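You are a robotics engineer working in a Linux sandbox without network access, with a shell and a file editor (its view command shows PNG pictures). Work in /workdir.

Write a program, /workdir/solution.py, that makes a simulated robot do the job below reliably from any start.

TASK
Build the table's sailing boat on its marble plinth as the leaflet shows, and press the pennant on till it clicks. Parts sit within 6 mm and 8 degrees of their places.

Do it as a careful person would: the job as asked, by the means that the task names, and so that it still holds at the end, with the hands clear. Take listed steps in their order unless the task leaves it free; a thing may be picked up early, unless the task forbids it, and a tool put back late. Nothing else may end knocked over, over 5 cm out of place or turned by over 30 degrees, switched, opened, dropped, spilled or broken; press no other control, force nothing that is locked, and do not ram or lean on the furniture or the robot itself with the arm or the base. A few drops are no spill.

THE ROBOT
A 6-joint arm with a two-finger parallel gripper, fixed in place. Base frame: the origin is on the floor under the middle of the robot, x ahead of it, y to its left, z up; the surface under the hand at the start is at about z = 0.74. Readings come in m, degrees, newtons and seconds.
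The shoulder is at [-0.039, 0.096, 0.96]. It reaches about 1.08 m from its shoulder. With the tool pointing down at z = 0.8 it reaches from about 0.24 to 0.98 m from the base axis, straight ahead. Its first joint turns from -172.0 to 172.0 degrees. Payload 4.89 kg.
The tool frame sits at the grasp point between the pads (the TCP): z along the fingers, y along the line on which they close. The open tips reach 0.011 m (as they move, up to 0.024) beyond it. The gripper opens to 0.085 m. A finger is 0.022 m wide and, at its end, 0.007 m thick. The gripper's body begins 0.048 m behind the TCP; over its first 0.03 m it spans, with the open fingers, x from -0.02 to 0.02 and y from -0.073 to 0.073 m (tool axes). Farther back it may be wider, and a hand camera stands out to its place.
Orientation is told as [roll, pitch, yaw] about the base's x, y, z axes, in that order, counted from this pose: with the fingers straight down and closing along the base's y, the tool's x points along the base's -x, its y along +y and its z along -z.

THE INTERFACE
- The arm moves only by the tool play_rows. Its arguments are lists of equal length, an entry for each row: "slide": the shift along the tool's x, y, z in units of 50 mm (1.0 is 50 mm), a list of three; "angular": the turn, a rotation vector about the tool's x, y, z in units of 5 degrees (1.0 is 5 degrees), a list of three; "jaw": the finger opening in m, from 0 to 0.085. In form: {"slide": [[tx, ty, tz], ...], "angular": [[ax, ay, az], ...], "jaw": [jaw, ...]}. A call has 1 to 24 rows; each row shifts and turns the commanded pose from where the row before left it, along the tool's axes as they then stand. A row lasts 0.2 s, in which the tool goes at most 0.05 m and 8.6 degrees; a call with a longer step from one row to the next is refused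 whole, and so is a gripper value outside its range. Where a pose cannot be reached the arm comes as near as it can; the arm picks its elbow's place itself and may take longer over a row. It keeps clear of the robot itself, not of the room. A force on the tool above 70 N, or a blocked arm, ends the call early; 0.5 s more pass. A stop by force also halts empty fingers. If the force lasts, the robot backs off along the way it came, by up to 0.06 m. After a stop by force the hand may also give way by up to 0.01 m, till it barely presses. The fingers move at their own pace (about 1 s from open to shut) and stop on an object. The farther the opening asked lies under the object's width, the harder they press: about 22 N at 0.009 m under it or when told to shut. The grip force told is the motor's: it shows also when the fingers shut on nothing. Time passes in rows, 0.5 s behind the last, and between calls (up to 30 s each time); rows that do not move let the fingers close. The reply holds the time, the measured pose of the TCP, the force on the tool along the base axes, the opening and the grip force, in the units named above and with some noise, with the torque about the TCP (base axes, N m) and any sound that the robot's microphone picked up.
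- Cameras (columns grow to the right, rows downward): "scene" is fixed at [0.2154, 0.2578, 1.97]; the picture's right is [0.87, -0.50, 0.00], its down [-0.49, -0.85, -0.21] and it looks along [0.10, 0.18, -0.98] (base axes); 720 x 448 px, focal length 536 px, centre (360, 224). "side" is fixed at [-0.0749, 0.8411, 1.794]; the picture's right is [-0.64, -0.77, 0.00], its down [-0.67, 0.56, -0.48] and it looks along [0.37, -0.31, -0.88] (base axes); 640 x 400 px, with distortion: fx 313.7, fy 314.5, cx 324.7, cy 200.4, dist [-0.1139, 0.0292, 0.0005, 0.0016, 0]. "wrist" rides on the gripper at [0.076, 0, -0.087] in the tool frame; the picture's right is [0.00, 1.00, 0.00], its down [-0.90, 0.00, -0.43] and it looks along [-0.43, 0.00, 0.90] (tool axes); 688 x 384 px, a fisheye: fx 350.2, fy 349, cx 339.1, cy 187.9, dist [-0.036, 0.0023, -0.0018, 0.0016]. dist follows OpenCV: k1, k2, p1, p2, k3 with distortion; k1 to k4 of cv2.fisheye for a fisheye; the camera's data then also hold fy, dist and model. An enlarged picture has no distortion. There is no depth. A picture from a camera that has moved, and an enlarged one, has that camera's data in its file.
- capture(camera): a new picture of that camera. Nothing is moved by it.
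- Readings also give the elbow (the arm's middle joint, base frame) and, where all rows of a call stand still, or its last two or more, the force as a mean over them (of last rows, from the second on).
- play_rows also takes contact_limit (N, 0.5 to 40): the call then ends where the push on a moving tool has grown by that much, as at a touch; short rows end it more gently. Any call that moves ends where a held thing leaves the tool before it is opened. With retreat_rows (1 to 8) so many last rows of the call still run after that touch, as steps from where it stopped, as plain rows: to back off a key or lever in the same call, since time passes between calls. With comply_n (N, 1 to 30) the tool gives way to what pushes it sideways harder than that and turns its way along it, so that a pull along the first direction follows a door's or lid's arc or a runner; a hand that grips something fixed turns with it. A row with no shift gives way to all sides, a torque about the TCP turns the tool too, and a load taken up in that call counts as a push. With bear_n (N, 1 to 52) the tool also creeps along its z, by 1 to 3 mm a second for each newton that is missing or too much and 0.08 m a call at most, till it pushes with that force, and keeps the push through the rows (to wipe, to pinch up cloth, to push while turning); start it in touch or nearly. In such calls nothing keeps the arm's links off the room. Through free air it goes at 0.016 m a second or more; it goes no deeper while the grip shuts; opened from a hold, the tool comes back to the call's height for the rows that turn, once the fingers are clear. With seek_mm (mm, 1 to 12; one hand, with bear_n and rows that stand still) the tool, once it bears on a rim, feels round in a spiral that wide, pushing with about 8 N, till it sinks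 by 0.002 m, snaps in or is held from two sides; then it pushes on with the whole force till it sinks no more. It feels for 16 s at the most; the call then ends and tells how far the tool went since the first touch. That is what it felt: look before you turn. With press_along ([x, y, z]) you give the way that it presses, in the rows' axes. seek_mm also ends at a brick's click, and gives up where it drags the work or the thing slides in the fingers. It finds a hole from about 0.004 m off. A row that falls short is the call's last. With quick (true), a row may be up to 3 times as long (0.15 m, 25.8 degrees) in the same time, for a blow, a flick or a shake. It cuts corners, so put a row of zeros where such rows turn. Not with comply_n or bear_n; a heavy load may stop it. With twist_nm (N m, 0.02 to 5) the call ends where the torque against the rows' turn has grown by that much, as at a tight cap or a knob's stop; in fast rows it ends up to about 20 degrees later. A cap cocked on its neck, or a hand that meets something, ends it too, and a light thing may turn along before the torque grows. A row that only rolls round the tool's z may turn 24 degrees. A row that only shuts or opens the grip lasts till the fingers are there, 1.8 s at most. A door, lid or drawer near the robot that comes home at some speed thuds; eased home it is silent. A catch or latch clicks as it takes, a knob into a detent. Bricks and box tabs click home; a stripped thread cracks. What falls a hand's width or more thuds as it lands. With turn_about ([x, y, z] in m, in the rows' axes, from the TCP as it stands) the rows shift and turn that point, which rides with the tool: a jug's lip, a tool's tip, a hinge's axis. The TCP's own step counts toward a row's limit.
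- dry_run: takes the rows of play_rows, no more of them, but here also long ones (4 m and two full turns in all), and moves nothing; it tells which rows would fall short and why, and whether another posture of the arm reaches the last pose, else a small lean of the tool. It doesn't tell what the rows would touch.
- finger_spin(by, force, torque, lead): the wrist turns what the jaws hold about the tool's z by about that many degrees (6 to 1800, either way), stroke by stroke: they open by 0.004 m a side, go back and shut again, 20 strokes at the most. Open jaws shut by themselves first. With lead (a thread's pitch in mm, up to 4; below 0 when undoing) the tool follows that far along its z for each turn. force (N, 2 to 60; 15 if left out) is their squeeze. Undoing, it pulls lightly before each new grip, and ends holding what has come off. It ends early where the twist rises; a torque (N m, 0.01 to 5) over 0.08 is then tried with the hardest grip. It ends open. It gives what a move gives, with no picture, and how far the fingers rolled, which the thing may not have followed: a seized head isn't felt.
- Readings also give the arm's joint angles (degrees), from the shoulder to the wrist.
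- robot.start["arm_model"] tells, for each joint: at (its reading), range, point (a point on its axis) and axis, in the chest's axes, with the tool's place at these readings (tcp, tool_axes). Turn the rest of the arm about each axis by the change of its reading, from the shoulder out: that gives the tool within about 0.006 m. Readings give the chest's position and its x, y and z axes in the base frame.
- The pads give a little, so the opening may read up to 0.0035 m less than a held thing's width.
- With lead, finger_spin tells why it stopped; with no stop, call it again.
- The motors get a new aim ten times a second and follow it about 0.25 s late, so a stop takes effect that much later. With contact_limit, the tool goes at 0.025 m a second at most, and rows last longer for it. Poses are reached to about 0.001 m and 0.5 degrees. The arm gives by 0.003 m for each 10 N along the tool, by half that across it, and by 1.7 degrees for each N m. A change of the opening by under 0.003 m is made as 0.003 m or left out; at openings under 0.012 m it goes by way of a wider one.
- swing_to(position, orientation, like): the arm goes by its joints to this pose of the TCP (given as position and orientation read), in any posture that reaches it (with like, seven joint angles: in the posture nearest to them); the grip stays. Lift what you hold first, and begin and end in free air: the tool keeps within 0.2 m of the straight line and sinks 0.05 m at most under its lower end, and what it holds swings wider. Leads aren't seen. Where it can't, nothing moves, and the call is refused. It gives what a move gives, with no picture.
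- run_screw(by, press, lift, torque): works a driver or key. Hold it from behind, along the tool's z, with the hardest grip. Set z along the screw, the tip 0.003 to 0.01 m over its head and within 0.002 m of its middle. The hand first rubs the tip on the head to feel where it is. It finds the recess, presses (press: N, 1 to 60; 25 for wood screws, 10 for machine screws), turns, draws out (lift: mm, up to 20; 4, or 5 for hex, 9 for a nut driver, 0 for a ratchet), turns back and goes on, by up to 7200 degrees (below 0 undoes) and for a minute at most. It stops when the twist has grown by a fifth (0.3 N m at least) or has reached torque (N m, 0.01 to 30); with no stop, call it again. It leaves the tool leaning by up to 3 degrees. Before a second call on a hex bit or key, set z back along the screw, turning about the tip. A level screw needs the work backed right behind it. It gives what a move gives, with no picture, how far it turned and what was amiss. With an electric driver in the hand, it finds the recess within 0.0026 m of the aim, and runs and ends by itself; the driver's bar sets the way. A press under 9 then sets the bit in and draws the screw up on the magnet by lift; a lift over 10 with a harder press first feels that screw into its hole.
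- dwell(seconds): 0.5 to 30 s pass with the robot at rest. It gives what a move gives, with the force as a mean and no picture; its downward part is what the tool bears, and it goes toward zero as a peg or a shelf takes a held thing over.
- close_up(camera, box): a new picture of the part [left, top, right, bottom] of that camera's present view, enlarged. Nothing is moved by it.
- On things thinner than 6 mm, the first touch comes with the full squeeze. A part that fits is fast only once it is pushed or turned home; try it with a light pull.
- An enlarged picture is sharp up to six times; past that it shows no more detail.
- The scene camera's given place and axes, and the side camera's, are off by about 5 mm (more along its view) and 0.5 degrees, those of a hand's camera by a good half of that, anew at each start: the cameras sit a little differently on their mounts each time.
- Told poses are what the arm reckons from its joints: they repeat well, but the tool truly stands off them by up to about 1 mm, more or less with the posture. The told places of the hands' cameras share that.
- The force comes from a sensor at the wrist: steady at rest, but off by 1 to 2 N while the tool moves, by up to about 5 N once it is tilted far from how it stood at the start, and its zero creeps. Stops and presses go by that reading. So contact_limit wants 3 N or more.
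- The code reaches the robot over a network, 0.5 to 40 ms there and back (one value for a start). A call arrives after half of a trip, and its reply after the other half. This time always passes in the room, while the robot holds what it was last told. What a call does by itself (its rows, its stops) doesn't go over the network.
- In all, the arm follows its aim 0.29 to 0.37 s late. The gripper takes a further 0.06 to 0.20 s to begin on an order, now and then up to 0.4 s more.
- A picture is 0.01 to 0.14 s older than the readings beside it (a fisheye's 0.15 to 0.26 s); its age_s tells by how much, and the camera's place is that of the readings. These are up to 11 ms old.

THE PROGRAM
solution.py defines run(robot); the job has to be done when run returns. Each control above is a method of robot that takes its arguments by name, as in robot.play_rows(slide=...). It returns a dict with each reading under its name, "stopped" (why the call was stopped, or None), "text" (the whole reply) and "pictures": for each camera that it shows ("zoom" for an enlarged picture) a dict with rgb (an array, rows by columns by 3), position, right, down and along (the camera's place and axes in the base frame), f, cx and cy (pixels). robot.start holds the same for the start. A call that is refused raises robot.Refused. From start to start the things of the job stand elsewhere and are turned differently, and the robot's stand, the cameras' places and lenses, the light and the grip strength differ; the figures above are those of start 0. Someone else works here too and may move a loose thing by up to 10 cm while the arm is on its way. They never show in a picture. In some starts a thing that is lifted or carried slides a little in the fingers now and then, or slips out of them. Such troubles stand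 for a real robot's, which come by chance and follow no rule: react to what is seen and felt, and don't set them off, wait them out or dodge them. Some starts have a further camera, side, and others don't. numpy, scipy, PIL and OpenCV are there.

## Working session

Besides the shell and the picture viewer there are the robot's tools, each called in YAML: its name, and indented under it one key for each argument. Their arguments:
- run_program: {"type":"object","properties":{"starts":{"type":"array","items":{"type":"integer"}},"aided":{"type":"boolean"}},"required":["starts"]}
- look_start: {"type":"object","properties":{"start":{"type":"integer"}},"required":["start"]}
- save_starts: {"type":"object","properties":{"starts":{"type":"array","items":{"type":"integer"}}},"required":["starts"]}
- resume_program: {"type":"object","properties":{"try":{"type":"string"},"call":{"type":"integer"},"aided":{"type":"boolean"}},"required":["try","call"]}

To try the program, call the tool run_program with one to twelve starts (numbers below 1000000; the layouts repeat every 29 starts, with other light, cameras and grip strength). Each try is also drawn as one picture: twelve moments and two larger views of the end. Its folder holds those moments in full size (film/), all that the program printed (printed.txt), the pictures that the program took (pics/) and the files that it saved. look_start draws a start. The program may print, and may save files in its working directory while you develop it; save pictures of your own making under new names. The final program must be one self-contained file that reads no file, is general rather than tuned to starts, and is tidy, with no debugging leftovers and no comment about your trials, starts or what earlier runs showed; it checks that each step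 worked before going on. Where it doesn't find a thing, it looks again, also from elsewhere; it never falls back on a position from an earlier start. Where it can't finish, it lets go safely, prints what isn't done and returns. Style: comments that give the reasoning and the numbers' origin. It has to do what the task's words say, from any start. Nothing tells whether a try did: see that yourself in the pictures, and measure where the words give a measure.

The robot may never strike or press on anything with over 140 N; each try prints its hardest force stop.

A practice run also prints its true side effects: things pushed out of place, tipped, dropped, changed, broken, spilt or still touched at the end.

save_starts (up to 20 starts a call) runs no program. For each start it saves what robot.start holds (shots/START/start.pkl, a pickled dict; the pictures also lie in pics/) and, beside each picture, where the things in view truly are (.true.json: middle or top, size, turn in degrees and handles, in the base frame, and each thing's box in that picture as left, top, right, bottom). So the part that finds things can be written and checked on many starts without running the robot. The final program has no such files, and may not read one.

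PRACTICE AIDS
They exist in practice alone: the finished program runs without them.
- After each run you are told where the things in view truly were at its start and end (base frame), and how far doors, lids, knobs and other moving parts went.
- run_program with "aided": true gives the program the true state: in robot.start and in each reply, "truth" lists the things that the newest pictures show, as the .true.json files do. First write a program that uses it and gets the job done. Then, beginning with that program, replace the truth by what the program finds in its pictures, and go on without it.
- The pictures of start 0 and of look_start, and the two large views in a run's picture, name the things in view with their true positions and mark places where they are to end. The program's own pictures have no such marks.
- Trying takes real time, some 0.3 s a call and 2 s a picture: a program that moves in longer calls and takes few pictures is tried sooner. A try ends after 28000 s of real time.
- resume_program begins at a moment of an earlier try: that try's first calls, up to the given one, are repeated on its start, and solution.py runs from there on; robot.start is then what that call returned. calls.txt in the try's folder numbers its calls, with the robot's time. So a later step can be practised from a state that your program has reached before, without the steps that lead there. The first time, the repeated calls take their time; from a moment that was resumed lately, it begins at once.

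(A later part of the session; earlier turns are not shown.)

```bash
cd /workdir && ls -la . src dev runs && wc -l src/*.py
```

```text
.:
total 64
drwxr-xr-x  9 agent agent  4096 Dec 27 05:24 .
drwxr-xr-x 22 root  root   4096 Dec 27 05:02 ..
drwxr-xr-x  2 agent agent  4096 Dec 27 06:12 dev
-rw-r--r--  1 agent agent   592 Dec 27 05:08 mont.py
drwxr-xr-x  2 agent agent  4096 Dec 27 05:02 pics
drwxr-xr-x  8 agent agent  4096 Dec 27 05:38 runs
drwxr-xr-x 22 agent agent  4096 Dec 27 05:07 shots
-rw-r--r--  1 agent agent 19397 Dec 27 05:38 solution.py
drwxr-xr-x  2 agent agent  4096 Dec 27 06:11 src
drwxr-xr-x  3 agent agent  4096 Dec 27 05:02 start0
drwxr-xr-x  2 agent agent  4096 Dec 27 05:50 v

dev:
total 200
drwxr-xr-x 2 agent agent  4096 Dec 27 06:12 .
drwxr-xr-x 9 agent agent  4096 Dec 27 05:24 ..
-rw-r--r-- 1 agent agent 15978 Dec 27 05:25 b1.pkl
-rw-r--r-- 1 agent agent 16420 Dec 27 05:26 b2.pkl
-rw-r--r-- 1 agent agent  1444 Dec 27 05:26 b2.py
-rw-r--r-- 1 agent agent  1811 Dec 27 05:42 b3.py
-rw-r--r-- 1 agent agent 16420 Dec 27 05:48 b4.pkl
-rw-r--r-- 1 agent agent  1513 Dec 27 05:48 b4.py
-rw-r--r-- 1 agent agent  4637 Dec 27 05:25 bundle.py
-rw-r--r-- 1 agent agent 17188 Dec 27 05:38 exp1.py
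-rw-r--r-- 1 agent agent  1256 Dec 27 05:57 lib.py
-rw-r--r-- 1 agent agent  1623 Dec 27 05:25 meas.py
-rw-r--r-- 1 agent agent  4347 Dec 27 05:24 params.py
-rw-r--r-- 1 agent agent   314 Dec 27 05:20 show.py
-rw-r--r-- 1 agent agent  1724 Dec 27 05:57 t1.py
-rw-r--r-- 1 agent agent   849 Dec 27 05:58 t2.py
-rw-r--r-- 1 agent agent  1676 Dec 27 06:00 t3.py
-rw-r--r-- 1 agent agent  2981 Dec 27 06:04 t4.py
-rw-r--r-- 1 agent agent  2373 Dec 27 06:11 t5.py
-rw-r--r-- 1 agent agent 46195 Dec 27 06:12 worlds.pkl
-rw-r--r-- 1 agent agent  5441 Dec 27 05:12 x0.py

runs:
total 32
drwxr-xr-x 8 agent agent 4096 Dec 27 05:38 .
drwxr-xr-x 9 agent agent 4096 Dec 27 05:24 ..
drwxr-xr-x 4 agent agent 4096 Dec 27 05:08 002_start0
drwxr-xr-x 4 agent agent 4096 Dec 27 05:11 003_start0
drwxr-xr-x 4 agent agent 4096 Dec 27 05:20 004_start0
drwxr-xr-x 4 agent agent 4096 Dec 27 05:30 005_start0
drwxr-xr-x 4 agent agent 4096 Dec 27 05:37 006_start0
drwxr-xr-x 4 agent agent 4096 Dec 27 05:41 007_start0

src:
total 96
drwxr-xr-x 2 agent agent  4096 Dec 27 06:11 .
drwxr-xr-x 9 agent agent  4096 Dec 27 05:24 ..
-rw-r--r-- 1 agent agent   266 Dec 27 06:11 00_head.py
-rw-r--r-- 1 agent agent  2644 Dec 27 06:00 10_geometry.py
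-rw-r--r-- 1 agent agent  7030 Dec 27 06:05 20_shapes.py
-rw-r--r-- 1 agent agent  5180 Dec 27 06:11 25_parts.py
-rw-r--r-- 1 agent agent  1295 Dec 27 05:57 30_hand.py
-rw-r--r-- 1 agent agent  4634 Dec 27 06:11 32_arm_model.py
-rw-r--r-- 1 agent agent 14326 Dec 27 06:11 40_fit.py
-rw-r--r-- 1 agent agent  7567 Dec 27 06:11 45_search.py
-rw-r--r-- 1 agent agent  5955 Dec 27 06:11 50_room.py
-rw-r--r-- 1 agent agent  3305 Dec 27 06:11 55_arm.py
-rw-r--r-- 1 agent agent  4049 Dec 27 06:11 60_world.py
-rw-r--r-- 1 agent agent  9874 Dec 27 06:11 65_holds.py
   10 src/00_head.py
   83 src/10_geometry.py
  142 src/20_shapes.py
   97 src/25_parts.py
   24 src/30_hand.py
   86 src/32_arm_model.py
  278 src/40_fit.py
  146 src/45_search.py
  123 src/50_room.py
   78 src/55_arm.py
   95 src/60_world.py
  193 src/65_holds.py
 1355 total
```

```bash
cd /workdir && cat src/00_head.py src/10_geometry.py src/20_shapes.py src/25_parts.py
```

```text
import copy
from functools import cached_property, lru_cache
from itertools import islice, product

import cv2
import numpy as np
from scipy.ndimage import gaussian_filter1d
from scipy.spatial import ConvexHull, cKDTree
from scipy.spatial.transform import Rotation

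# --------------------------------------------------------------------------- geometry
# Poses are 4 x 4 matrices, lengths are metres, and angles are degrees.

UP = np.array([0.0, 0.0, 1.0])


def pose(position=(0, 0, 0), rotation=None):
    result = np.eye(4)
    result[:3, 3] = position
    if rotation is not None:
        result[:3, :3] = rotation
    return result


def turn(axis, degrees):
    """A pure rotation about "x", "y", "z" or a unit vector."""
    if isinstance(axis, str):
        axis = np.eye(3)["xyz".index(axis)]
    return pose(rotation=cv2.Rodrigues(np.radians(degrees) * np.asarray(axis, float))[0])


def nudge(step):
    """The pose for six numbers: a shift and a rotation vector in radians."""
    return pose(step[:3], cv2.Rodrigues(np.array(step[3:6], float))[0])


def as_step(transform):
    """The inverse of nudge."""
    return np.r_[transform[:3, 3], Rotation.from_matrix(transform[:3, :3]).as_rotvec()]


def inverse(transform):
    back = transform[:3, :3].T
    return pose(-back @ transform[:3, 3], back)


def apply(transform, points):
    return np.asarray(points, float) @ transform[:3, :3].T + transform[:3, 3]


def shifted(transform, shift):
    """The same pose, moved along the base axes."""
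    return pose(transform[:3, 3] + shift, transform[:3, :3])


def unit(vectors):
    vectors = np.asarray(vectors, float)
    return vectors / np.maximum(np.linalg.norm(vectors, axis=-1, keepdims=True), 1e-12)


def angle_between(first, second):
    return float(np.degrees(np.arccos(np.clip(unit(first) @ unit(second), -1, 1))))


def tipping(start, end):
    """The least rotation that takes one direction to another."""
    axis = np.cross(start, end)
    return turn(unit(axis) if np.linalg.norm(axis) > 1e-9 else "x", angle_between(start, end))


def difference(first, second):
    """The distance and the angle between two poses."""
    cosine = (np.trace(first[:3, :3].T @ second[:3, :3]) - 1) / 2
    return (float(np.linalg.norm(first[:3, 3] - second[:3, 3])),
            float(np.degrees(np.arccos(np.clip(cosine, -1, 1)))))


def between(first, second, share):
    """The pose that lies the given share of the straight way from one pose to another."""
    swing = as_step(inverse(first) @ second)[3:] * share
    return pose(first[:3, 3] * (1 - share) + second[:3, 3] * share,
                first[:3, :3] @ cv2.Rodrigues(swing)[0])


def heading(transform):
    return float(np.degrees(np.arctan2(transform[1, 0], transform[0, 0])))


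def levelled(transform):
    """The upright pose with the same place and heading."""
    return pose(transform[:3, 3]) @ turn("z", heading(transform))


# --------------------------------------------------------------------------- shapes
# Every thing is a union of painted convex solids, given by their corners in millimetres.

# The paints' median colours in pictures that are balanced so that the cloth has its colour.
PAINTS = {
    "table": (112, 150, 118), "wood": (181, 148, 94), "pine": (199, 177, 112),
    "brass": (174, 143, 76), "hole": (57, 62, 57), "blue": (102, 160, 185),
    "navy": (84, 115, 125), "red": (175, 103, 80), "orange": (180, 115, 84),
    "white": (238, 249, 214), "marble": (213, 223, 187), "hand": (44, 50, 46),
}
PAINT = {name: index for index, name in enumerate(PAINTS)}


def box(x, y, z):
    return np.array([(a, b, c) for a in x for b in y for c in z], float)


def rounded_box(x, y, z, radius):
    """A box whose edges are rounded, with three facets to the quarter circle."""
    core = box(*[(low + radius, high - radius) for low, high in (x, y, z)])
    side, slant = radius, radius * np.sqrt(0.5)
    bumps = np.array([(side, 0, 0), (0, side, 0), (0, 0, side), (slant, slant, 0),
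                      (slant, 0, slant), (0, slant, slant)])
    outward = np.sign(core - core.mean(0))
    return (core[:, None] + outward[:, None] * bumps).reshape(-1, 3)


def lathe(profile, x=0.0, sides=20):
    """An upright round solid at the given x, from (z, radius) pairs."""
    angles = np.arange(sides) * 2 * np.pi / sides
    return np.array([(x + r * np.cos(a), r * np.sin(a), z) for z, r in profile for a in angles])


def rod(start, end, radius, sides=12):
    start, end = np.array(start, float), np.array(end, float)
    along = unit(end - start)
    first = unit(np.cross(along, (0.3, 1.0, 0.0) if abs(along[1]) < 0.9 else (1.0, 0.0, 0.0)))
    angles = np.arange(sides)[:, None] * 2 * np.pi / sides
    ring = radius * (np.cos(angles) * first + np.sin(angles) * np.cross(along, first))
    return np.vstack([start + ring, end + ring])


def plate(outline, thickness):
    """A flat piece in the boat's middle plane, from (x, z) corners."""
    return np.array([(x, y, z) for x, z in outline for y in (-thickness / 2, thickness / 2)])


def ring_pieces(radius, tube, count, sides=12):
    """A torus round z, as convex pieces."""
    around = np.arange(sides) * 2 * np.pi / sides
    reach, height = radius + tube * np.cos(around), tube * np.sin(around)
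    cuts = [np.c_[reach * np.cos(a), reach * np.sin(a), height]
            for a in np.arange(count + 1) * 2 * np.pi / count]
    return [np.vstack(pair) for pair in zip(cuts, cuts[1:])]


def square_hole(x, y, z, width):
    """The mouth of a hole, as a dark patch that stands a hair above the surface."""
    return box((x - width / 2, x + width / 2), (y - width / 2, y + width / 2), (z + 0.01, z + 0.04))


class Shape:
    """Painted convex solids, with what is needed to cast rays and to draw outlines."""

    def __init__(self, solids):
        corners, planes, edges, self.first_plane = [], [], [], []
        volumes = []
        corner_count = plane_count = 0
        for number, (points, _) in enumerate(solids):
            hull = ConvexHull(points / 1000)
            _, kept, face = np.unique(np.round(hull.equations, 5) + 0.0, axis=0,
                                      return_index=True, return_inverse=True)
            face = face.ravel() + plane_count
            for one, triangle in enumerate(hull.simplices):
                for opposite, other in enumerate(hull.neighbors[one]):
                    if face[one] < face[other]:
                        ends = np.delete(triangle, opposite) + corner_count
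                        edges.append((*ends, face[one], face[other], number))
            self.first_plane.append(plane_count)
            corners.append(hull.points)
            planes.append(hull.equations[kept])
            volumes.append(hull.volume)
            corner_count += len(points)
            plane_count += len(kept)
        self.solids = corners
        self.first_corner = np.cumsum([0] + [len(points) for points in corners[:-1]])
        self.corners = np.vstack(corners)
        self.planes = np.vstack(planes)
        self.edges = np.array(edges)
        self.paints = np.array([PAINT[paint] for _, paint in solids])
        self.low, self.high = self.corners.min(0), self.corners.max(0)
        self.middle = (self.low + self.high) / 2
        self.balance = np.average([points.mean(0) for points in corners], 0, volumes)
        self.radius = float(np.linalg.norm(self.corners - self.middle, axis=1).max())

    def cast(self, origin, rays):
        """For unit rays in the shape's frame: how far each goes, and which solid it meets."""
        reach, solid = np.full(len(rays), np.inf), np.zeros(len(rays), int)
        to_middle = self.middle - origin
        near = np.flatnonzero(to_middle @ to_middle - (rays @ to_middle) ** 2 < self.radius ** 2)
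        gap = -(self.planes[:, :3] @ origin + self.planes[:, 3])
        for begin in range(0, len(near), 2000):
            chosen = near[begin:begin + 2000]
            slope = rays[chosen] @ self.planes[:, :3].T
            slope[slope == 0] = 1e-12
            meets = gap / slope
            enter = np.maximum.reduceat(np.where(slope < 0, meets, -np.inf), self.first_plane, 1)
            leave = np.minimum.reduceat(np.where(slope > 0, meets, np.inf), self.first_plane, 1)
            enter[(enter >= leave) | (enter < 0)] = np.inf
            reach[chosen], solid[chosen] = enter.min(1), enter.argmin(1)
        return reach, solid

    def rim(self, eye):
        """The edges that bound each solid as seen from a point in the shape's frame."""
        facing = self.planes[:, :3] @ eye + self.planes[:, 3] > 0
        return self.edges[facing[self.edges[:, 2]] != facing[self.edges[:, 3]]]

    def on_floor(self, rotation):
        """The pose with this turn in which the shape rests on z = 0, its middle over the origin."""
        x, y, _ = apply(rotation, self.middle)
        return shifted(rotation, (-x, -y, -apply(rotation, self.corners)[:, 2].min()))

    def resting(self, down):
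        """How the shape comes to rest when the given side is down: with its weight lowest."""
        faces = ConvexHull(self.corners).equations
        faces = faces[faces[:, :3] @ unit(down) > np.cos(np.radians(20))]
        return self.on_floor(tipping(faces[np.argmax(faces @ np.r_[self.balance, 1]), :3], -UP))

    @cached_property
    def cloud(self):
        """Points on the outside, about 3 mm apart (more on large things), for clearances."""
        spacing = max(0.003, self.radius / 35)
        found = []
        for points in self.solids:
            for a, b, c in points[ConvexHull(points).simplices]:
                steps = int(np.linalg.norm([b - a, c - a, c - b], axis=1).max() / spacing) + 1
                i, j = np.triu_indices(steps + 1)
                found.append(a + np.outer(i, b - a) / steps + np.outer(j - i, c - a) / steps)
        found = np.vstack(found)
        return found[np.unique(np.round(found / spacing), axis=0, return_index=True)[1]]


# --------------------------------------------------------------------------- the kit
# All sizes were measured in close-ups of the hand's camera. A part's frame has x toward the bow
# and z up; its origin lies on the axis of its tenon or hole, at the level that it is seated on.

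TABLE = 0.74
HOLE = 8.6                # square holes; the 8 mm tenons have chamfers of 0.9 mm
TENON = 22.0              # how deep a tenon goes in
DECK_HOLES = {"rudder": -145, "mizzen": -100, "wheel": -68, "main sail": 16, "jib": 112}
SPARE_X = {"sail block": -50, "fittings block": -71}      # each block has one empty hole
DECK_HALF_WIDTHS = (20.0, 22.6, 24.7, 26.45, 27.75, 28.6, 29.0, 29.05, 28.8, 28.2, 27.05, 25.2,
                    22.5, 18.95, 14.4, 8.8, 2.0)          # every 20 mm from stern to bow


def tenon(top):
    return np.vstack([box((-4, 4), (-4, 4), (top, 1.5 - TENON)),
                      box((-3.1, 3.1), (-3.1, 3.1), (-TENON,))]), "wood"


def plinth_solids():
    solids = [(rounded_box((-120, 120), (-50, 50), (0, 20), 1.5), "marble"),
              (box((-35, 35), (-50.4, -50), (3, 17)), "brass")]         # the name plate
    for x, radius in ((-50, 5.5), (50, 4.0)):       # the thick peg is the one toward the stern
        solids += [(lathe([(20, 13), (30, 13)], x), "brass"),
                   (lathe([(30, radius), (43, radius), (46, radius - 1.85)], x), "brass")]
    return solids


def hull_solids():
    def waterline(z, length, width):
        return np.array([(x * length, side * half * width, z) for side in (-1, 1)
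                         for x, half in zip(range(-160, 161, 20), DECK_HALF_WIDTHS)])
    lines = [waterline(0, 1, 1), waterline(-0.3, 1, 1), waterline(-26.4, 0.93, 0.94),
             waterline(-46, 0.75, 0.63)]
    solids = [(np.vstack(lines[k:k + 2]), paint) for k, paint in enumerate(("wood", "white", "navy"))]
    solids += [(square_hole(x, 0, 0, HOLE), "hole") for x in DECK_HOLES.values()]
    return solids + [(lathe([(0, 4), (8.5, 4), (12, 2.3)], -28), "brass"),      # the cabin's peg
                     (lathe([(0, 6), (12.5, 6), (16, 4)], 70), "brass")]        # the bollard


def wheel_solids():
    hub = np.array([-8.0, 0.0, 23.5])
    solids = [tenon(0), (rounded_box((-6, 6), (-6, 6), (0, 27.4), 0.9), "brass")]
    solids += [(piece[:, [2, 0, 1]] + hub, "wood") for piece in ring_pieces(12.55, 1.83, 16, 8)]
    for angle in np.arange(4) * np.pi / 4:
        spoke = 17 * np.array([0, np.cos(angle), np.sin(angle)])
        solids.append((rod(hub - spoke, hub + spoke, 1.13, 6), "wood"))
    return solids


def mast_solids(foot, top, boom, tack, clew, head, paint):
    """A round mast on a square tenon, with a boom (x, z, radius) and a triangular sail."""
    boom_end, boom_z, boom_radius = boom
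    return [tenon(foot), (lathe([(foot, 5.47), (top, 5.47)]), "wood"),
            (rod((-4.5, 0, boom_z), (boom_end, 0, boom_z), boom_radius), "wood"),
            (plate([(-5.2, tack), (clew, tack), (-5.2, head)], 2.5), paint)]


def block_solids(spare_x):
    return [(box((-85, 85), (-60, 60), (0, 30)), "pine"), (square_hole(spare_x, -35, 30, HOLE), "hole")]


SOLIDS = {
    "plinth": plinth_solids(),
    "hull": hull_solids(),
    "cabin": [(box((-62, 16), (-18, 18), (0, 20)), "blue"), (square_hole(0, 0, 20, 10.3), "hole")],
    "lifebuoy": [(piece + (0, 0, 5.3), "white" if k // 3 % 2 else "red")
                 for k, piece in enumerate(ring_pieces(12.75, 5.3, 24, 14))],
    "wheel": wheel_solids(),
    "rudder": [tenon(-0.4), (rounded_box((-34, 8), (-6, 6), (-0.4, 15), 1.4), "wood"),
               (plate([(-20, -0.4), (-34, -0.4), (-45.9, -28), (-20, -28)], 4.2), "navy")],
    "mizzen": mast_solids(22.8, 115.0, (-63.9, 34.0, 2.9), 37.3, -60.4, 110.3, "blue"),
    "jib": [tenon(28), (rod((20.5, 0, 24.3), (-78.2, 0, 141.7), 2.07), "wood"),
            (plate([(18.6, 24.4), (-73.8, 28.1), (-77.9, 140.5)], 2.4), "orange")],
    "main sail": mast_solids(41.1, 165.0, (-99.9, 50.1, 2.9), 53.4, -96.6, 160.7, "white")
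    + [(lathe([(165, 3.2), (176.3, 3.2), (178, 2.1)]), "brass")],
    "pennant": [(lathe([(0, 7.5), (18.7, 7.5), (22, 5.45)]), "brass"),
                (plate([(-7, 3.2), (-7, 19.6), (-41, 11.85)], 2.0), "red")],
    **{block: block_solids(x) for block, x in SPARE_X.items()},
    "leaflet": [(np.vstack([box((-210, 210), (-97, 50), (0,)), box((-210, 210), (53,), (265,)),
                            box((-130, 130), (97,), (0,))]), "white")],
}
SHAPES = {name: Shape(solids) for name, solids in SOLIDS.items()}

# The sides that a thing can lie on; the most usual one comes first.
BOTTOM, TOP, PORT, STARBOARD, BOW, STERN = -UP, UP, (0, 1, 0), (0, -1, 0), (1, 0, 0), (-1, 0, 0)
DOWN_SIDES = {
    "hull": [BOTTOM, (0, 1, -0.2), (0, -1, -0.2), TOP],
    "cabin": [BOTTOM, TOP, PORT, STARBOARD],
    "wheel": [BOW, STERN, PORT, STARBOARD],
    "rudder": [PORT, STARBOARD, (0.2, 0, -1), TOP, BOW],
    "mizzen": [PORT, STARBOARD], "jib": [PORT, STARBOARD], "main sail": [PORT, STARBOARD],
    "pennant": [BOTTOM, TOP, (-0.2, 1, 0), (-0.2, -1, 0)],
}
RESTS = {name: [shape.resting(side) for side in DOWN_SIDES.get(name, [BOTTOM])]
         for name, shape in SHAPES.items()}
```

```bash
cd /workdir && cat src/30_hand.py src/32_arm_model.py src/40_fit.py
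```

```text
def finger_reach(jaw):
    """How far the tips stand beyond the TCP. They swing on links, from 0.011 m when open to
    0.024 m when shut, and an arc of radius 0.057 m passes through these two figures."""
    sine = jaw / 2 / 0.057 - 0.096
    return 0.024 - 0.057 * (1 - np.sqrt(1 - sine ** 2))


@lru_cache(maxsize=None)
def hand_shape(jaw_mm):
    """The hand as its camera sees it, a little too large, to mask what it hides."""
    half, tip = jaw_mm / 2, finger_reach(jaw_mm / 1000) * 1000
    solids = [box((-39, 39), (-40, 40), (-140, -62))]
    for side in (-1, 1):
        flip = (1, side, 1)
        solids.append(box((-12.5, 12.5), (half - 0.5, half + 9), (tip - 40, tip + 1.5)) * flip)
        solids.append(np.vstack([box((-15, 15), (half + 4, half + 14), (tip - 20,)),
                                 box((-16, 16), (half - 2, half + 32), (tip - 58, tip - 40))]) * flip)
        solids.append(np.vstack([box((-21, 21), (half - 2, half + 14), (tip - 46, tip - 34)),
                                 box((-21, 21), (4, 22), (-85, -70))]) * flip)
        solids.append(np.vstack([box((-15, 15), (half + 15, half + 33), (tip - 58, tip - 42)),
                                 box((-15, 15), (30, 70), (-100, -80))]) * flip)
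    return Shape([(points, "hand") for points in solids])


# The arm's sizes, from the axes and points in robot.start["arm_model"].
SHOULDER = np.array([0.06, 0.0, 0.96])
UPPER_ARM, FOREARM, WRIST_OUT, WRIST_ON, WRIST_TO_TCP = 0.425, 0.392, 0.134, 0.1, 0.2421
# The hand's camera in the tool frame, as the task gives it; the columns are right, down, along.
CAMERA = pose((0.076, 0, -0.087)) @ turn("y", -25.5) @ turn("z", 90)
LINK_RADII = np.array([0.085, 0.07, 0.075, 0.055, 0.06, 0.06, 0.044])     # read off pictures
LINK_BALLS = (3, 10, 3, 12, 5, 4, 7)
# The joints' ranges with a reserve. The elbow and the wrist also keep away from their stretched
# postures, in which a short row would need a long swing.
JOINT_LOW = np.array([-160, -85, 14, -50, 25, -171])
JOINT_HIGH = np.array([160, 105, 155, 255, 155, 171])


def joints_for(tool):
    """The six joint angles for a pose of the TCP, in the elbow-up posture; None if out of reach."""
    along = tool[:3, 2]
    wrist = tool[:3, 3] - WRIST_TO_TCP * along - SHOULDER
    out = np.hypot(wrist[0], wrist[1])
    if out < WRIST_OUT + 0.05:
        return None
    base = np.arctan2(wrist[1], wrist[0]) - np.arcsin(WRIST_OUT / out)
    ahead = np.array([np.cos(base), np.sin(base), 0.0])
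    sideways = np.arcsin(np.clip(along[0] * ahead[1] - along[1] * ahead[0], -1, 1))
    pitch = np.arctan2(-along @ ahead, -along[2])
    reach = wrist @ ahead - WRIST_ON * np.cos(pitch)
    rise = wrist[2] + WRIST_ON * np.sin(pitch)
    cosine = (reach ** 2 + rise ** 2 - UPPER_ARM ** 2 - FOREARM ** 2) / (2 * UPPER_ARM * FOREARM)
    if abs(cosine) > 1:
        return None
    elbow = np.arccos(cosine)
    lift = np.arctan2(reach, rise) - np.arctan2(FOREARM * np.sin(elbow), UPPER_ARM + FOREARM * cosine)
    rest = np.sin(pitch) * UP - np.cos(pitch) * ahead
    roll = np.arctan2(-tool[:3, 1] @ rest, tool[:3, 0] @ rest)
    joints = np.degrees([base, lift, elbow, lift + elbow - pitch, np.pi / 2 + sideways, roll])
    return joints if np.all((joints >= JOINT_LOW) & (joints <= JOINT_HIGH)) else None


def posture(joints):
    """The pose of the TCP, and the corners of the arm's middle line from shoulder to hand."""
    base, lift, elbow, bend, swivel, roll = np.radians(joints)
    ahead = np.array([np.cos(base), np.sin(base), 0.0])
    left = np.array([-ahead[1], ahead[0], 0.0])
    pitch = lift + elbow - bend
    onward = np.cos(pitch) * ahead - np.sin(pitch) * UP
    down = -np.cos(pitch) * UP - np.sin(pitch) * ahead
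    along = down * np.sin(swivel) + left * np.cos(swivel)
    across = left * np.sin(swivel) - down * np.cos(swivel)
    axes = np.array([np.sin(roll) * across - np.cos(roll) * onward,
                     np.cos(roll) * across + np.sin(roll) * onward, along]).T
    knee = SHOULDER + UPPER_ARM * (np.sin(lift) * ahead + np.cos(lift) * UP)
    cuff = knee + FOREARM * (np.sin(lift + elbow) * ahead + np.cos(lift + elbow) * UP)
    wrist = cuff + WRIST_OUT * left + WRIST_ON * onward
    out = WRIST_OUT * left
    line = np.array([SHOULDER, SHOULDER + out, knee + out, knee, cuff, cuff + out, wrist,
                     wrist + 0.135 * along])
    return pose(wrist + WRIST_TO_TCP * along, axes), line


def arm_balls(line):
    """The arm as balls along its middle line: their middles and radii, from shoulder to hand."""
    link = np.repeat(np.arange(len(LINK_BALLS)), LINK_BALLS)
    share = np.concatenate([np.linspace(0, 1, count) for count in LINK_BALLS])[:, None]
    return line[link] * (1 - share) + line[link + 1] * share, LINK_RADII[link]


BOX_DOUBT = np.array([0, 0, 0, 1, 2, 2, 3, 3, 3]) / 1000      # only the fingers' ends are known exactly


@lru_cache(maxsize=None)
def hand_boxes(jaw_mm):
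    """Boxes round the hand in the tool frame: their middles and half sizes, for the side y > 0."""
    half, tip = jaw_mm / 2, finger_reach(jaw_mm / 1000) * 1000
    spans = np.array([
        [(-11, 11), (half, half + 7.5), (tip - 38, tip)],           # the pad
        [(-8, 8), (half, half + 11), (tip - 38, tip - 7)],          # its backing, in two steps
        [(-8, 8), (half, half + 16), (tip - 38, tip - 15)],
        [(-14, 14), (half, half + 24), (tip - 52, tip - 28)],       # the knuckles
        [(-20, 20), (min(half, half / 2 + 6), half + 31), (tip - 72, tip - 38)],
        [(-20, 20), (-64, 64), (-102, -48)],                        # the palm and the links
        [(60, 104), (-17, 17), (-122, -77)],                        # the camera
        [(30, 75), (-8, 8), (-146, -100)],                          # its bracket
        [(-58, -30), (-18, 18), (-137, -83)],                       # the box at the back
    ], float) / 1000
    return spans.mean(2), np.ptp(spans, axis=2) / 2


# --------------------------------------------------------------------------- fitting outlines

def tone(rgb):
    """Colours as two log ratios, which shadows hardly change, and a weakened brightness."""
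    logs = np.log(np.asarray(rgb, np.float32) + 8)
    return np.stack([logs[..., 0] - logs[..., 1], logs[..., 2] - logs[..., 1],
                     0.35 * logs.mean(-1)], -1)


TONES = tone(list(PAINTS.values()))


class Picture:
    """An undistorted picture; `mount` is the pose of the camera as the robot tells it."""

    def __init__(self, data, tool=None, jaw=None):
        self.rgb = np.asarray(data["rgb"])[..., :3].astype(np.float32)
        axes = np.array([data["right"], data["down"], data["along"]], float).T
        self.mount = pose(data["position"], Rotation.from_matrix(axes).as_matrix())
        self.camera = self.mount
        self.focus = float(data["f"])
        # The told centre counts from the picture's corner, array indices from a pixel's middle.
        self.centre = np.array([data["cx"], data["cy"]], float) - 0.5
        self.size = np.array(self.rgb.shape[1::-1])
        self.tool = tool
        self.hidden = np.zeros(self.rgb.shape[:2], bool)
        self.hand = [] if tool is None else [(hand_shape(round(jaw * 1000)), tool)]

    @property
    def eye(self):
        return self.camera[:3, 3]

    @cached_property
    def green(self):
        """The pixels that show the table's cloth."""
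        tones = tone(cv2.blur(self.rgb, (3, 3)))
        return (tones[..., 0] < -0.08) & (tones[..., 1] < 0.02) & (tones[..., :2].sum(-1) < -0.25)

    def reduced(self, scale):
        """The same picture with fewer pixels, and with its colour cast judged by the cloth."""
        small = copy.copy(self)
        small.rgb = cv2.resize(self.rgb, None, fx=scale, fy=scale, interpolation=cv2.INTER_AREA)
        small.size = np.array(small.rgb.shape[1::-1])
        small.hidden = cv2.resize(self.hidden.astype(np.float32), small.size,
                                  interpolation=cv2.INTER_AREA) > 0
        small.focus, small.centre = self.focus * scale, (self.centre + 0.5) * scale - 0.5
        green = self.green & ~self.hidden
        if green.mean() > 0.03:       # shadows and glare are local, so the cloth nearby counts most
            cloth = cv2.resize(np.dstack([self.rgb * green[..., None], green]), (36, 36),
                               interpolation=cv2.INTER_AREA)
            cloth = cv2.GaussianBlur(cloth, (0, 0), 1.5) + 0.05 * cloth.mean((0, 1))
            small.rgb *= PAINTS["table"] / cv2.resize(cloth[..., :3] / cloth[..., 3:], small.size)
        return small

    def project(self, points, camera=None):
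        local = apply(inverse(self.camera if camera is None else camera), points)
        return local[..., :2] / np.maximum(local[..., 2:], 1e-4) * self.focus + self.centre

    def rays(self, pixels):
        flat = (np.asarray(pixels, float) - self.centre) / self.focus
        return unit(np.c_[flat, np.ones(len(flat))]) @ self.camera[:3, :3].T

    def at_height(self, pixels, height):
        """Where the rays through these pixels meet a level plane."""
        rays = self.rays(pixels)
        return self.eye + rays * (height - self.eye[2]) / np.minimum(rays[:, 2:], -1e-3)

    def contains(self, pixels, border=0):
        return np.all((pixels >= border) & (pixels <= self.size - 1 - border), axis=-1)

    def sample(self, pixels, image=None):
        """Colours at a two-dimensional array of pixel places."""
        return cv2.remap(self.rgb if image is None else image, pixels.astype(np.float32), None,
                         cv2.INTER_LINEAR, borderMode=cv2.BORDER_REPLICATE)

    def trace(self, pixels, bodies):
        return trace(self.eye, self.rays(pixels), bodies)


def trace(eye, rays, bodies):
    """What rays meet among (shape, place) pairs: the distance, the body, its solid, its paint."""
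    reach = np.full(len(rays), np.inf)
    body, solid = np.full(len(rays), -1), np.zeros(len(rays), int)
    paint = np.full(len(rays), PAINT["table"])
    for number, (shape, place) in enumerate(bodies):
        far, which = shape.cast(apply(inverse(place), eye), rays @ place[:3, :3])
        nearer = far < reach
        reach[nearer], body[nearer], solid[nearer] = far[nearer], number, which[nearer]
        paint[nearer] = shape.paints[which[nearer]]
    return reach, body, solid, paint


def in_sight(eye, points, bodies):
    """The share of the points that none of the bodies hides."""
    reach = trace(eye, unit(points - eye), bodies)[0]
    return float(np.mean(reach > np.linalg.norm(points - eye, axis=1) - 0.002))


class Outline:
    """Points on the visible paint borders of a shape, and where one picture shows them."""

    def __init__(self, picture, shape, place, others=(), count=500):
        self.picture = picture
        edges = shape.rim(apply(inverse(place), picture.eye))
        ends = apply(place, shape.corners[edges[:, :2]])
        in_front = np.all((ends - picture.eye) @ picture.camera[:3, 2] > 0.01, axis=1)
        edges, ends = edges[in_front], ends[in_front]
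        flat = picture.project(ends)
        lengths = np.minimum(np.linalg.norm(flat[:, 1] - flat[:, 0], axis=1), 3000) + 1e-9
        total = np.r_[0, np.cumsum(lengths)]
        marks = np.arange(1.0, total[-1], np.clip(total[-1] / (2 * count), 2.0, 8.0))
        index = np.searchsorted(total, marks) - 1
        share = ((marks - total[index]) / lengths[index])[:, None]
        edges, flat = edges[index], flat[index]
        points = shape.corners[edges[:, 0]] * (1 - share) + shape.corners[edges[:, 1]] * share
        pixels = picture.project(apply(place, points))
        normals = unit(flat[:, 1] - flat[:, 0])[:, ::-1] * (1, -1)

        # A ray to each side of a point tells whether it is in sight, and between which paints.
        keep = picture.contains(pixels, 4)
        keep[keep] = ~picture.hidden[tuple(pixels[keep].astype(int).T[::-1])]
        edges, share, points, pixels, normals = (
            array[keep] for array in (edges, share, points, pixels, normals))
        bodies = [(shape, place), *others]
        sides = [picture.trace(pixels + 1.2 * sign * normals, bodies) for sign in (-1, 1)]
        own = [(body == 0) & (solid == edges[:, 4]) for _, body, solid, _ in sides]
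        normals[own[1]] *= -1
        inside = shape.paints[edges[:, 4]]
        outside = np.where(own[1], sides[0][3], sides[1][3])
        beyond = np.where(own[1], sides[0][0], sides[1][0])
        distance = np.linalg.norm(apply(place, points) - picture.eye, axis=1)
        contrast = TONES[outside] - TONES[inside]
        # Wood before wood shows only by its shading, and only where there is a gap behind it.
        faint = np.linalg.norm(contrast, axis=1) < 0.2
        keep = ((own[0] != own[1]) & (outside != PAINT["hand"])
                & (beyond > distance + np.where(faint, 0.004, -0.0012)))
        self.edges, self.share, self.points = edges[keep], share[keep], points[keep]
        self.pixels, self.normals = pixels[keep], normals[keep]
        self.contrast, self.faint = contrast[keep], faint[keep]
        self.scale = distance[keep] / picture.focus
        self.found = self.pixels
        self.weight = np.zeros(len(self.points))

    def search(self, width):
        """Looks for each border up to `width` metres to either side of where it should be."""
        count = len(self.points)
        if count == 0:
            return self
        span = max(3.0, width / np.median(self.scale))
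        step = max(0.5, span / 40)
        offsets = np.arange(-span - 3, span + 3.01, step)
        lines = self.pixels[:, None] + offsets[:, None] * self.normals[:, None]
        along = (self.normals[:, ::-1] * (1, -1))[:, None]
        colours = sum(self.picture.sample(lines + k * along) for k in (-1.5, 0, 1.5)) / 3
        colours = gaussian_filter1d(colours, max(1.0, 0.7 / step), axis=1, mode="nearest")
        lag = max(1, round(1.5 / step))
        change = tone(np.roll(colours, -lag, 1)) - tone(np.roll(colours, lag, 1))
        size = np.maximum(np.linalg.norm(self.contrast, axis=1), 0.2)
        match = np.einsum("nsc,nc->ns", change, self.contrast / size[:, None] ** 2)
        match[self.faint] = np.linalg.norm(change[self.faint], axis=2) / 0.2
        score = np.minimum(match, 0.35 + 0.3 * match) * (1 - 0.6 * (offsets / span) ** 2)
        score[:, np.abs(offsets) > span] = 0
        score[~self.picture.contains(lines, 2)] = 0
        rows, best = np.arange(count), np.clip(score.argmax(1), 2 * lag, len(offsets) - 2 * lag - 1)

        # Ratios shift a blurred border toward its dark side; the plain colours' slope does not.
        jump = unit(colours[rows, best + lag] - colours[rows, best - lag])
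        slope = np.einsum("nsc,nc->ns", np.gradient(colours, axis=1), jump)
        peak = np.where(np.abs(np.arange(len(offsets)) - best[:, None]) <= lag, slope, -1).argmax(1)
        peak = np.clip(peak, 1, len(offsets) - 2)
        before, top, after = (slope[rows, peak + k] for k in (-1, 0, 1))
        fine = np.clip((after - before) / np.maximum(2 * (2 * top - before - after), 1e-6), -1, 1)
        self.found = self.pixels + (offsets[peak] + fine * step)[:, None] * self.normals
        self.weight = np.clip((match[rows, best] - 0.1) / 0.25, 0, 1)
        self.weight[self.faint] *= 0.4 if width <= 0.001 else 0.0
        return self

    def misfit(self, place, camera=None):
        """How far, in metres, each point lies off its border with the shape at this place."""
        pixels = self.picture.project(apply(place, self.points), camera)
        return np.sum((pixels - self.found) * self.normals, axis=1) * self.scale


def refine(outlines, misfits, step, spread, width):
    """Robust least squares: the step that makes `misfits(step)` small, given its prior spread."""
    weight = np.concatenate([outline.weight for outline in outlines])
    tolerance = np.maximum(width / 5, np.concatenate([outline.scale for outline in outlines]) / 2)
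    # Neighbouring points err alike, so eight of them count as one reading, good to 0.1 mm at best.
    weight = weight / 8 / np.maximum(tolerance, 1e-4) ** 2
    for _ in range(3):
        misfit = misfits(step)
        slopes = np.array([misfits(step + 1e-6 * way) - misfit for way in np.eye(len(step))]) / 1e-6
        weighted = slopes * weight / (1 + (misfit / tolerance) ** 2) ** 2
        step = step - np.linalg.solve(weighted @ slopes.T + np.diag(spread ** -2.0),
                                      weighted @ misfit + step / spread ** 2)
    return step


def narrowing(width):
    """Search widths from the given one down to 0.6 mm; the first is used twice, to get near."""
    return np.r_[width, np.geomspace(width, 0.0006, 1 + int(np.ceil(np.log2(width / 0.0006))))]


def spreads(shift, swing):
    """Six standard deviations, from millimetres and degrees."""
    return np.r_[np.broadcast_to(shift, 3) / 1000, np.radians(np.broadcast_to(swing, 3))]


def fit(pictures, shape, place, spread, others=(), width=0.004, frame=None):
    """Moves a shape till its outline lies on the borders in the pictures.

    `spread` tells how far it may be expected to move, along and about the axes of `frame` (the
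    base axes at the shape's middle, if none is given). Returns the new place, and the share of
    the outline that the pictures bear out.
    """
    frame = pose(apply(place, shape.middle)) if frame is None else frame
    local = inverse(frame) @ place
    step = np.zeros(6)

    def misfits(trial):
        moved = frame @ nudge(trial) @ local
        return np.concatenate([outline.misfit(moved) for outline in outlines])

    for reach in narrowing(width):
        outlines = [Outline(picture, shape, place, [*others, *picture.hand]).search(reach)
                    for picture in pictures]
        step = refine(outlines, misfits, step, spread, reach)
        place = frame @ nudge(step) @ local
    return place, agreement(outlines, place)


def agreement(outlines, place):
    """The share of the clear outline points whose border was found where it belongs."""
    good = total = 0.0
    for outline in outlines:
        close = np.abs(outline.misfit(place)) < np.maximum(0.0004, outline.scale)
        good += np.sum((outline.weight * close)[~outline.faint])
        total += np.sum(~outline.faint)
    return good / (total + 10)        # a handful of points proves nothing


def calibrate(pictures, bodies, camera_spread, body_spread=None):
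    """Finds how a camera truly sits on its mount, from its pictures of well-known shapes.

    With `body_spread`, the first body's place is refined too. Returns the camera's correction,
    that place, and the share of the outlines that the pictures bear out.
    """
    shape, start = bodies[0]
    frame = pose(apply(start, shape.middle))
    # Each picture may be off by a little of its own, as the arm's told poses are.
    spread = np.r_[camera_spread, spreads(1e-6, 1e-6) if body_spread is None else body_spread,
                   np.tile(spreads(0.3, 0.04), len(pictures))]
    step = np.zeros(len(spread))

    def unpack(trial):
        correction, move, *own = map(nudge, trial.reshape(-1, 6))
        places = [frame @ move @ inverse(frame) @ start] + [place for _, place in bodies[1:]]
        return places, [picture.mount @ correction @ one for picture, one in zip(pictures, own)]

    def misfits(trial):
        places, cameras = unpack(trial)
        return np.concatenate([outline.misfit(places[body], cameras[view])
                               for outline, (view, body) in zip(outlines, pairs)])

    pairs = list(np.ndindex(len(pictures), len(bodies)))
    for reach in narrowing(0.016):
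        places, cameras = unpack(step)
        moved = [(body[0], place) for body, place in zip(bodies, places)]
        for picture, camera in zip(pictures, cameras):
            picture.camera = camera
        outlines = [Outline(pictures[view], *moved[body],
                            [*moved[:body], *moved[body + 1:], *pictures[view].hand]).search(reach)
                    for view, body in pairs]
        step = refine(outlines, misfits, step, spread, reach)
    quality = np.mean([agreement([outline], places[body]) for outline, (_, body) in zip(outlines, pairs)])
    return nudge(step[:6]), unpack(step)[0][0], quality
```

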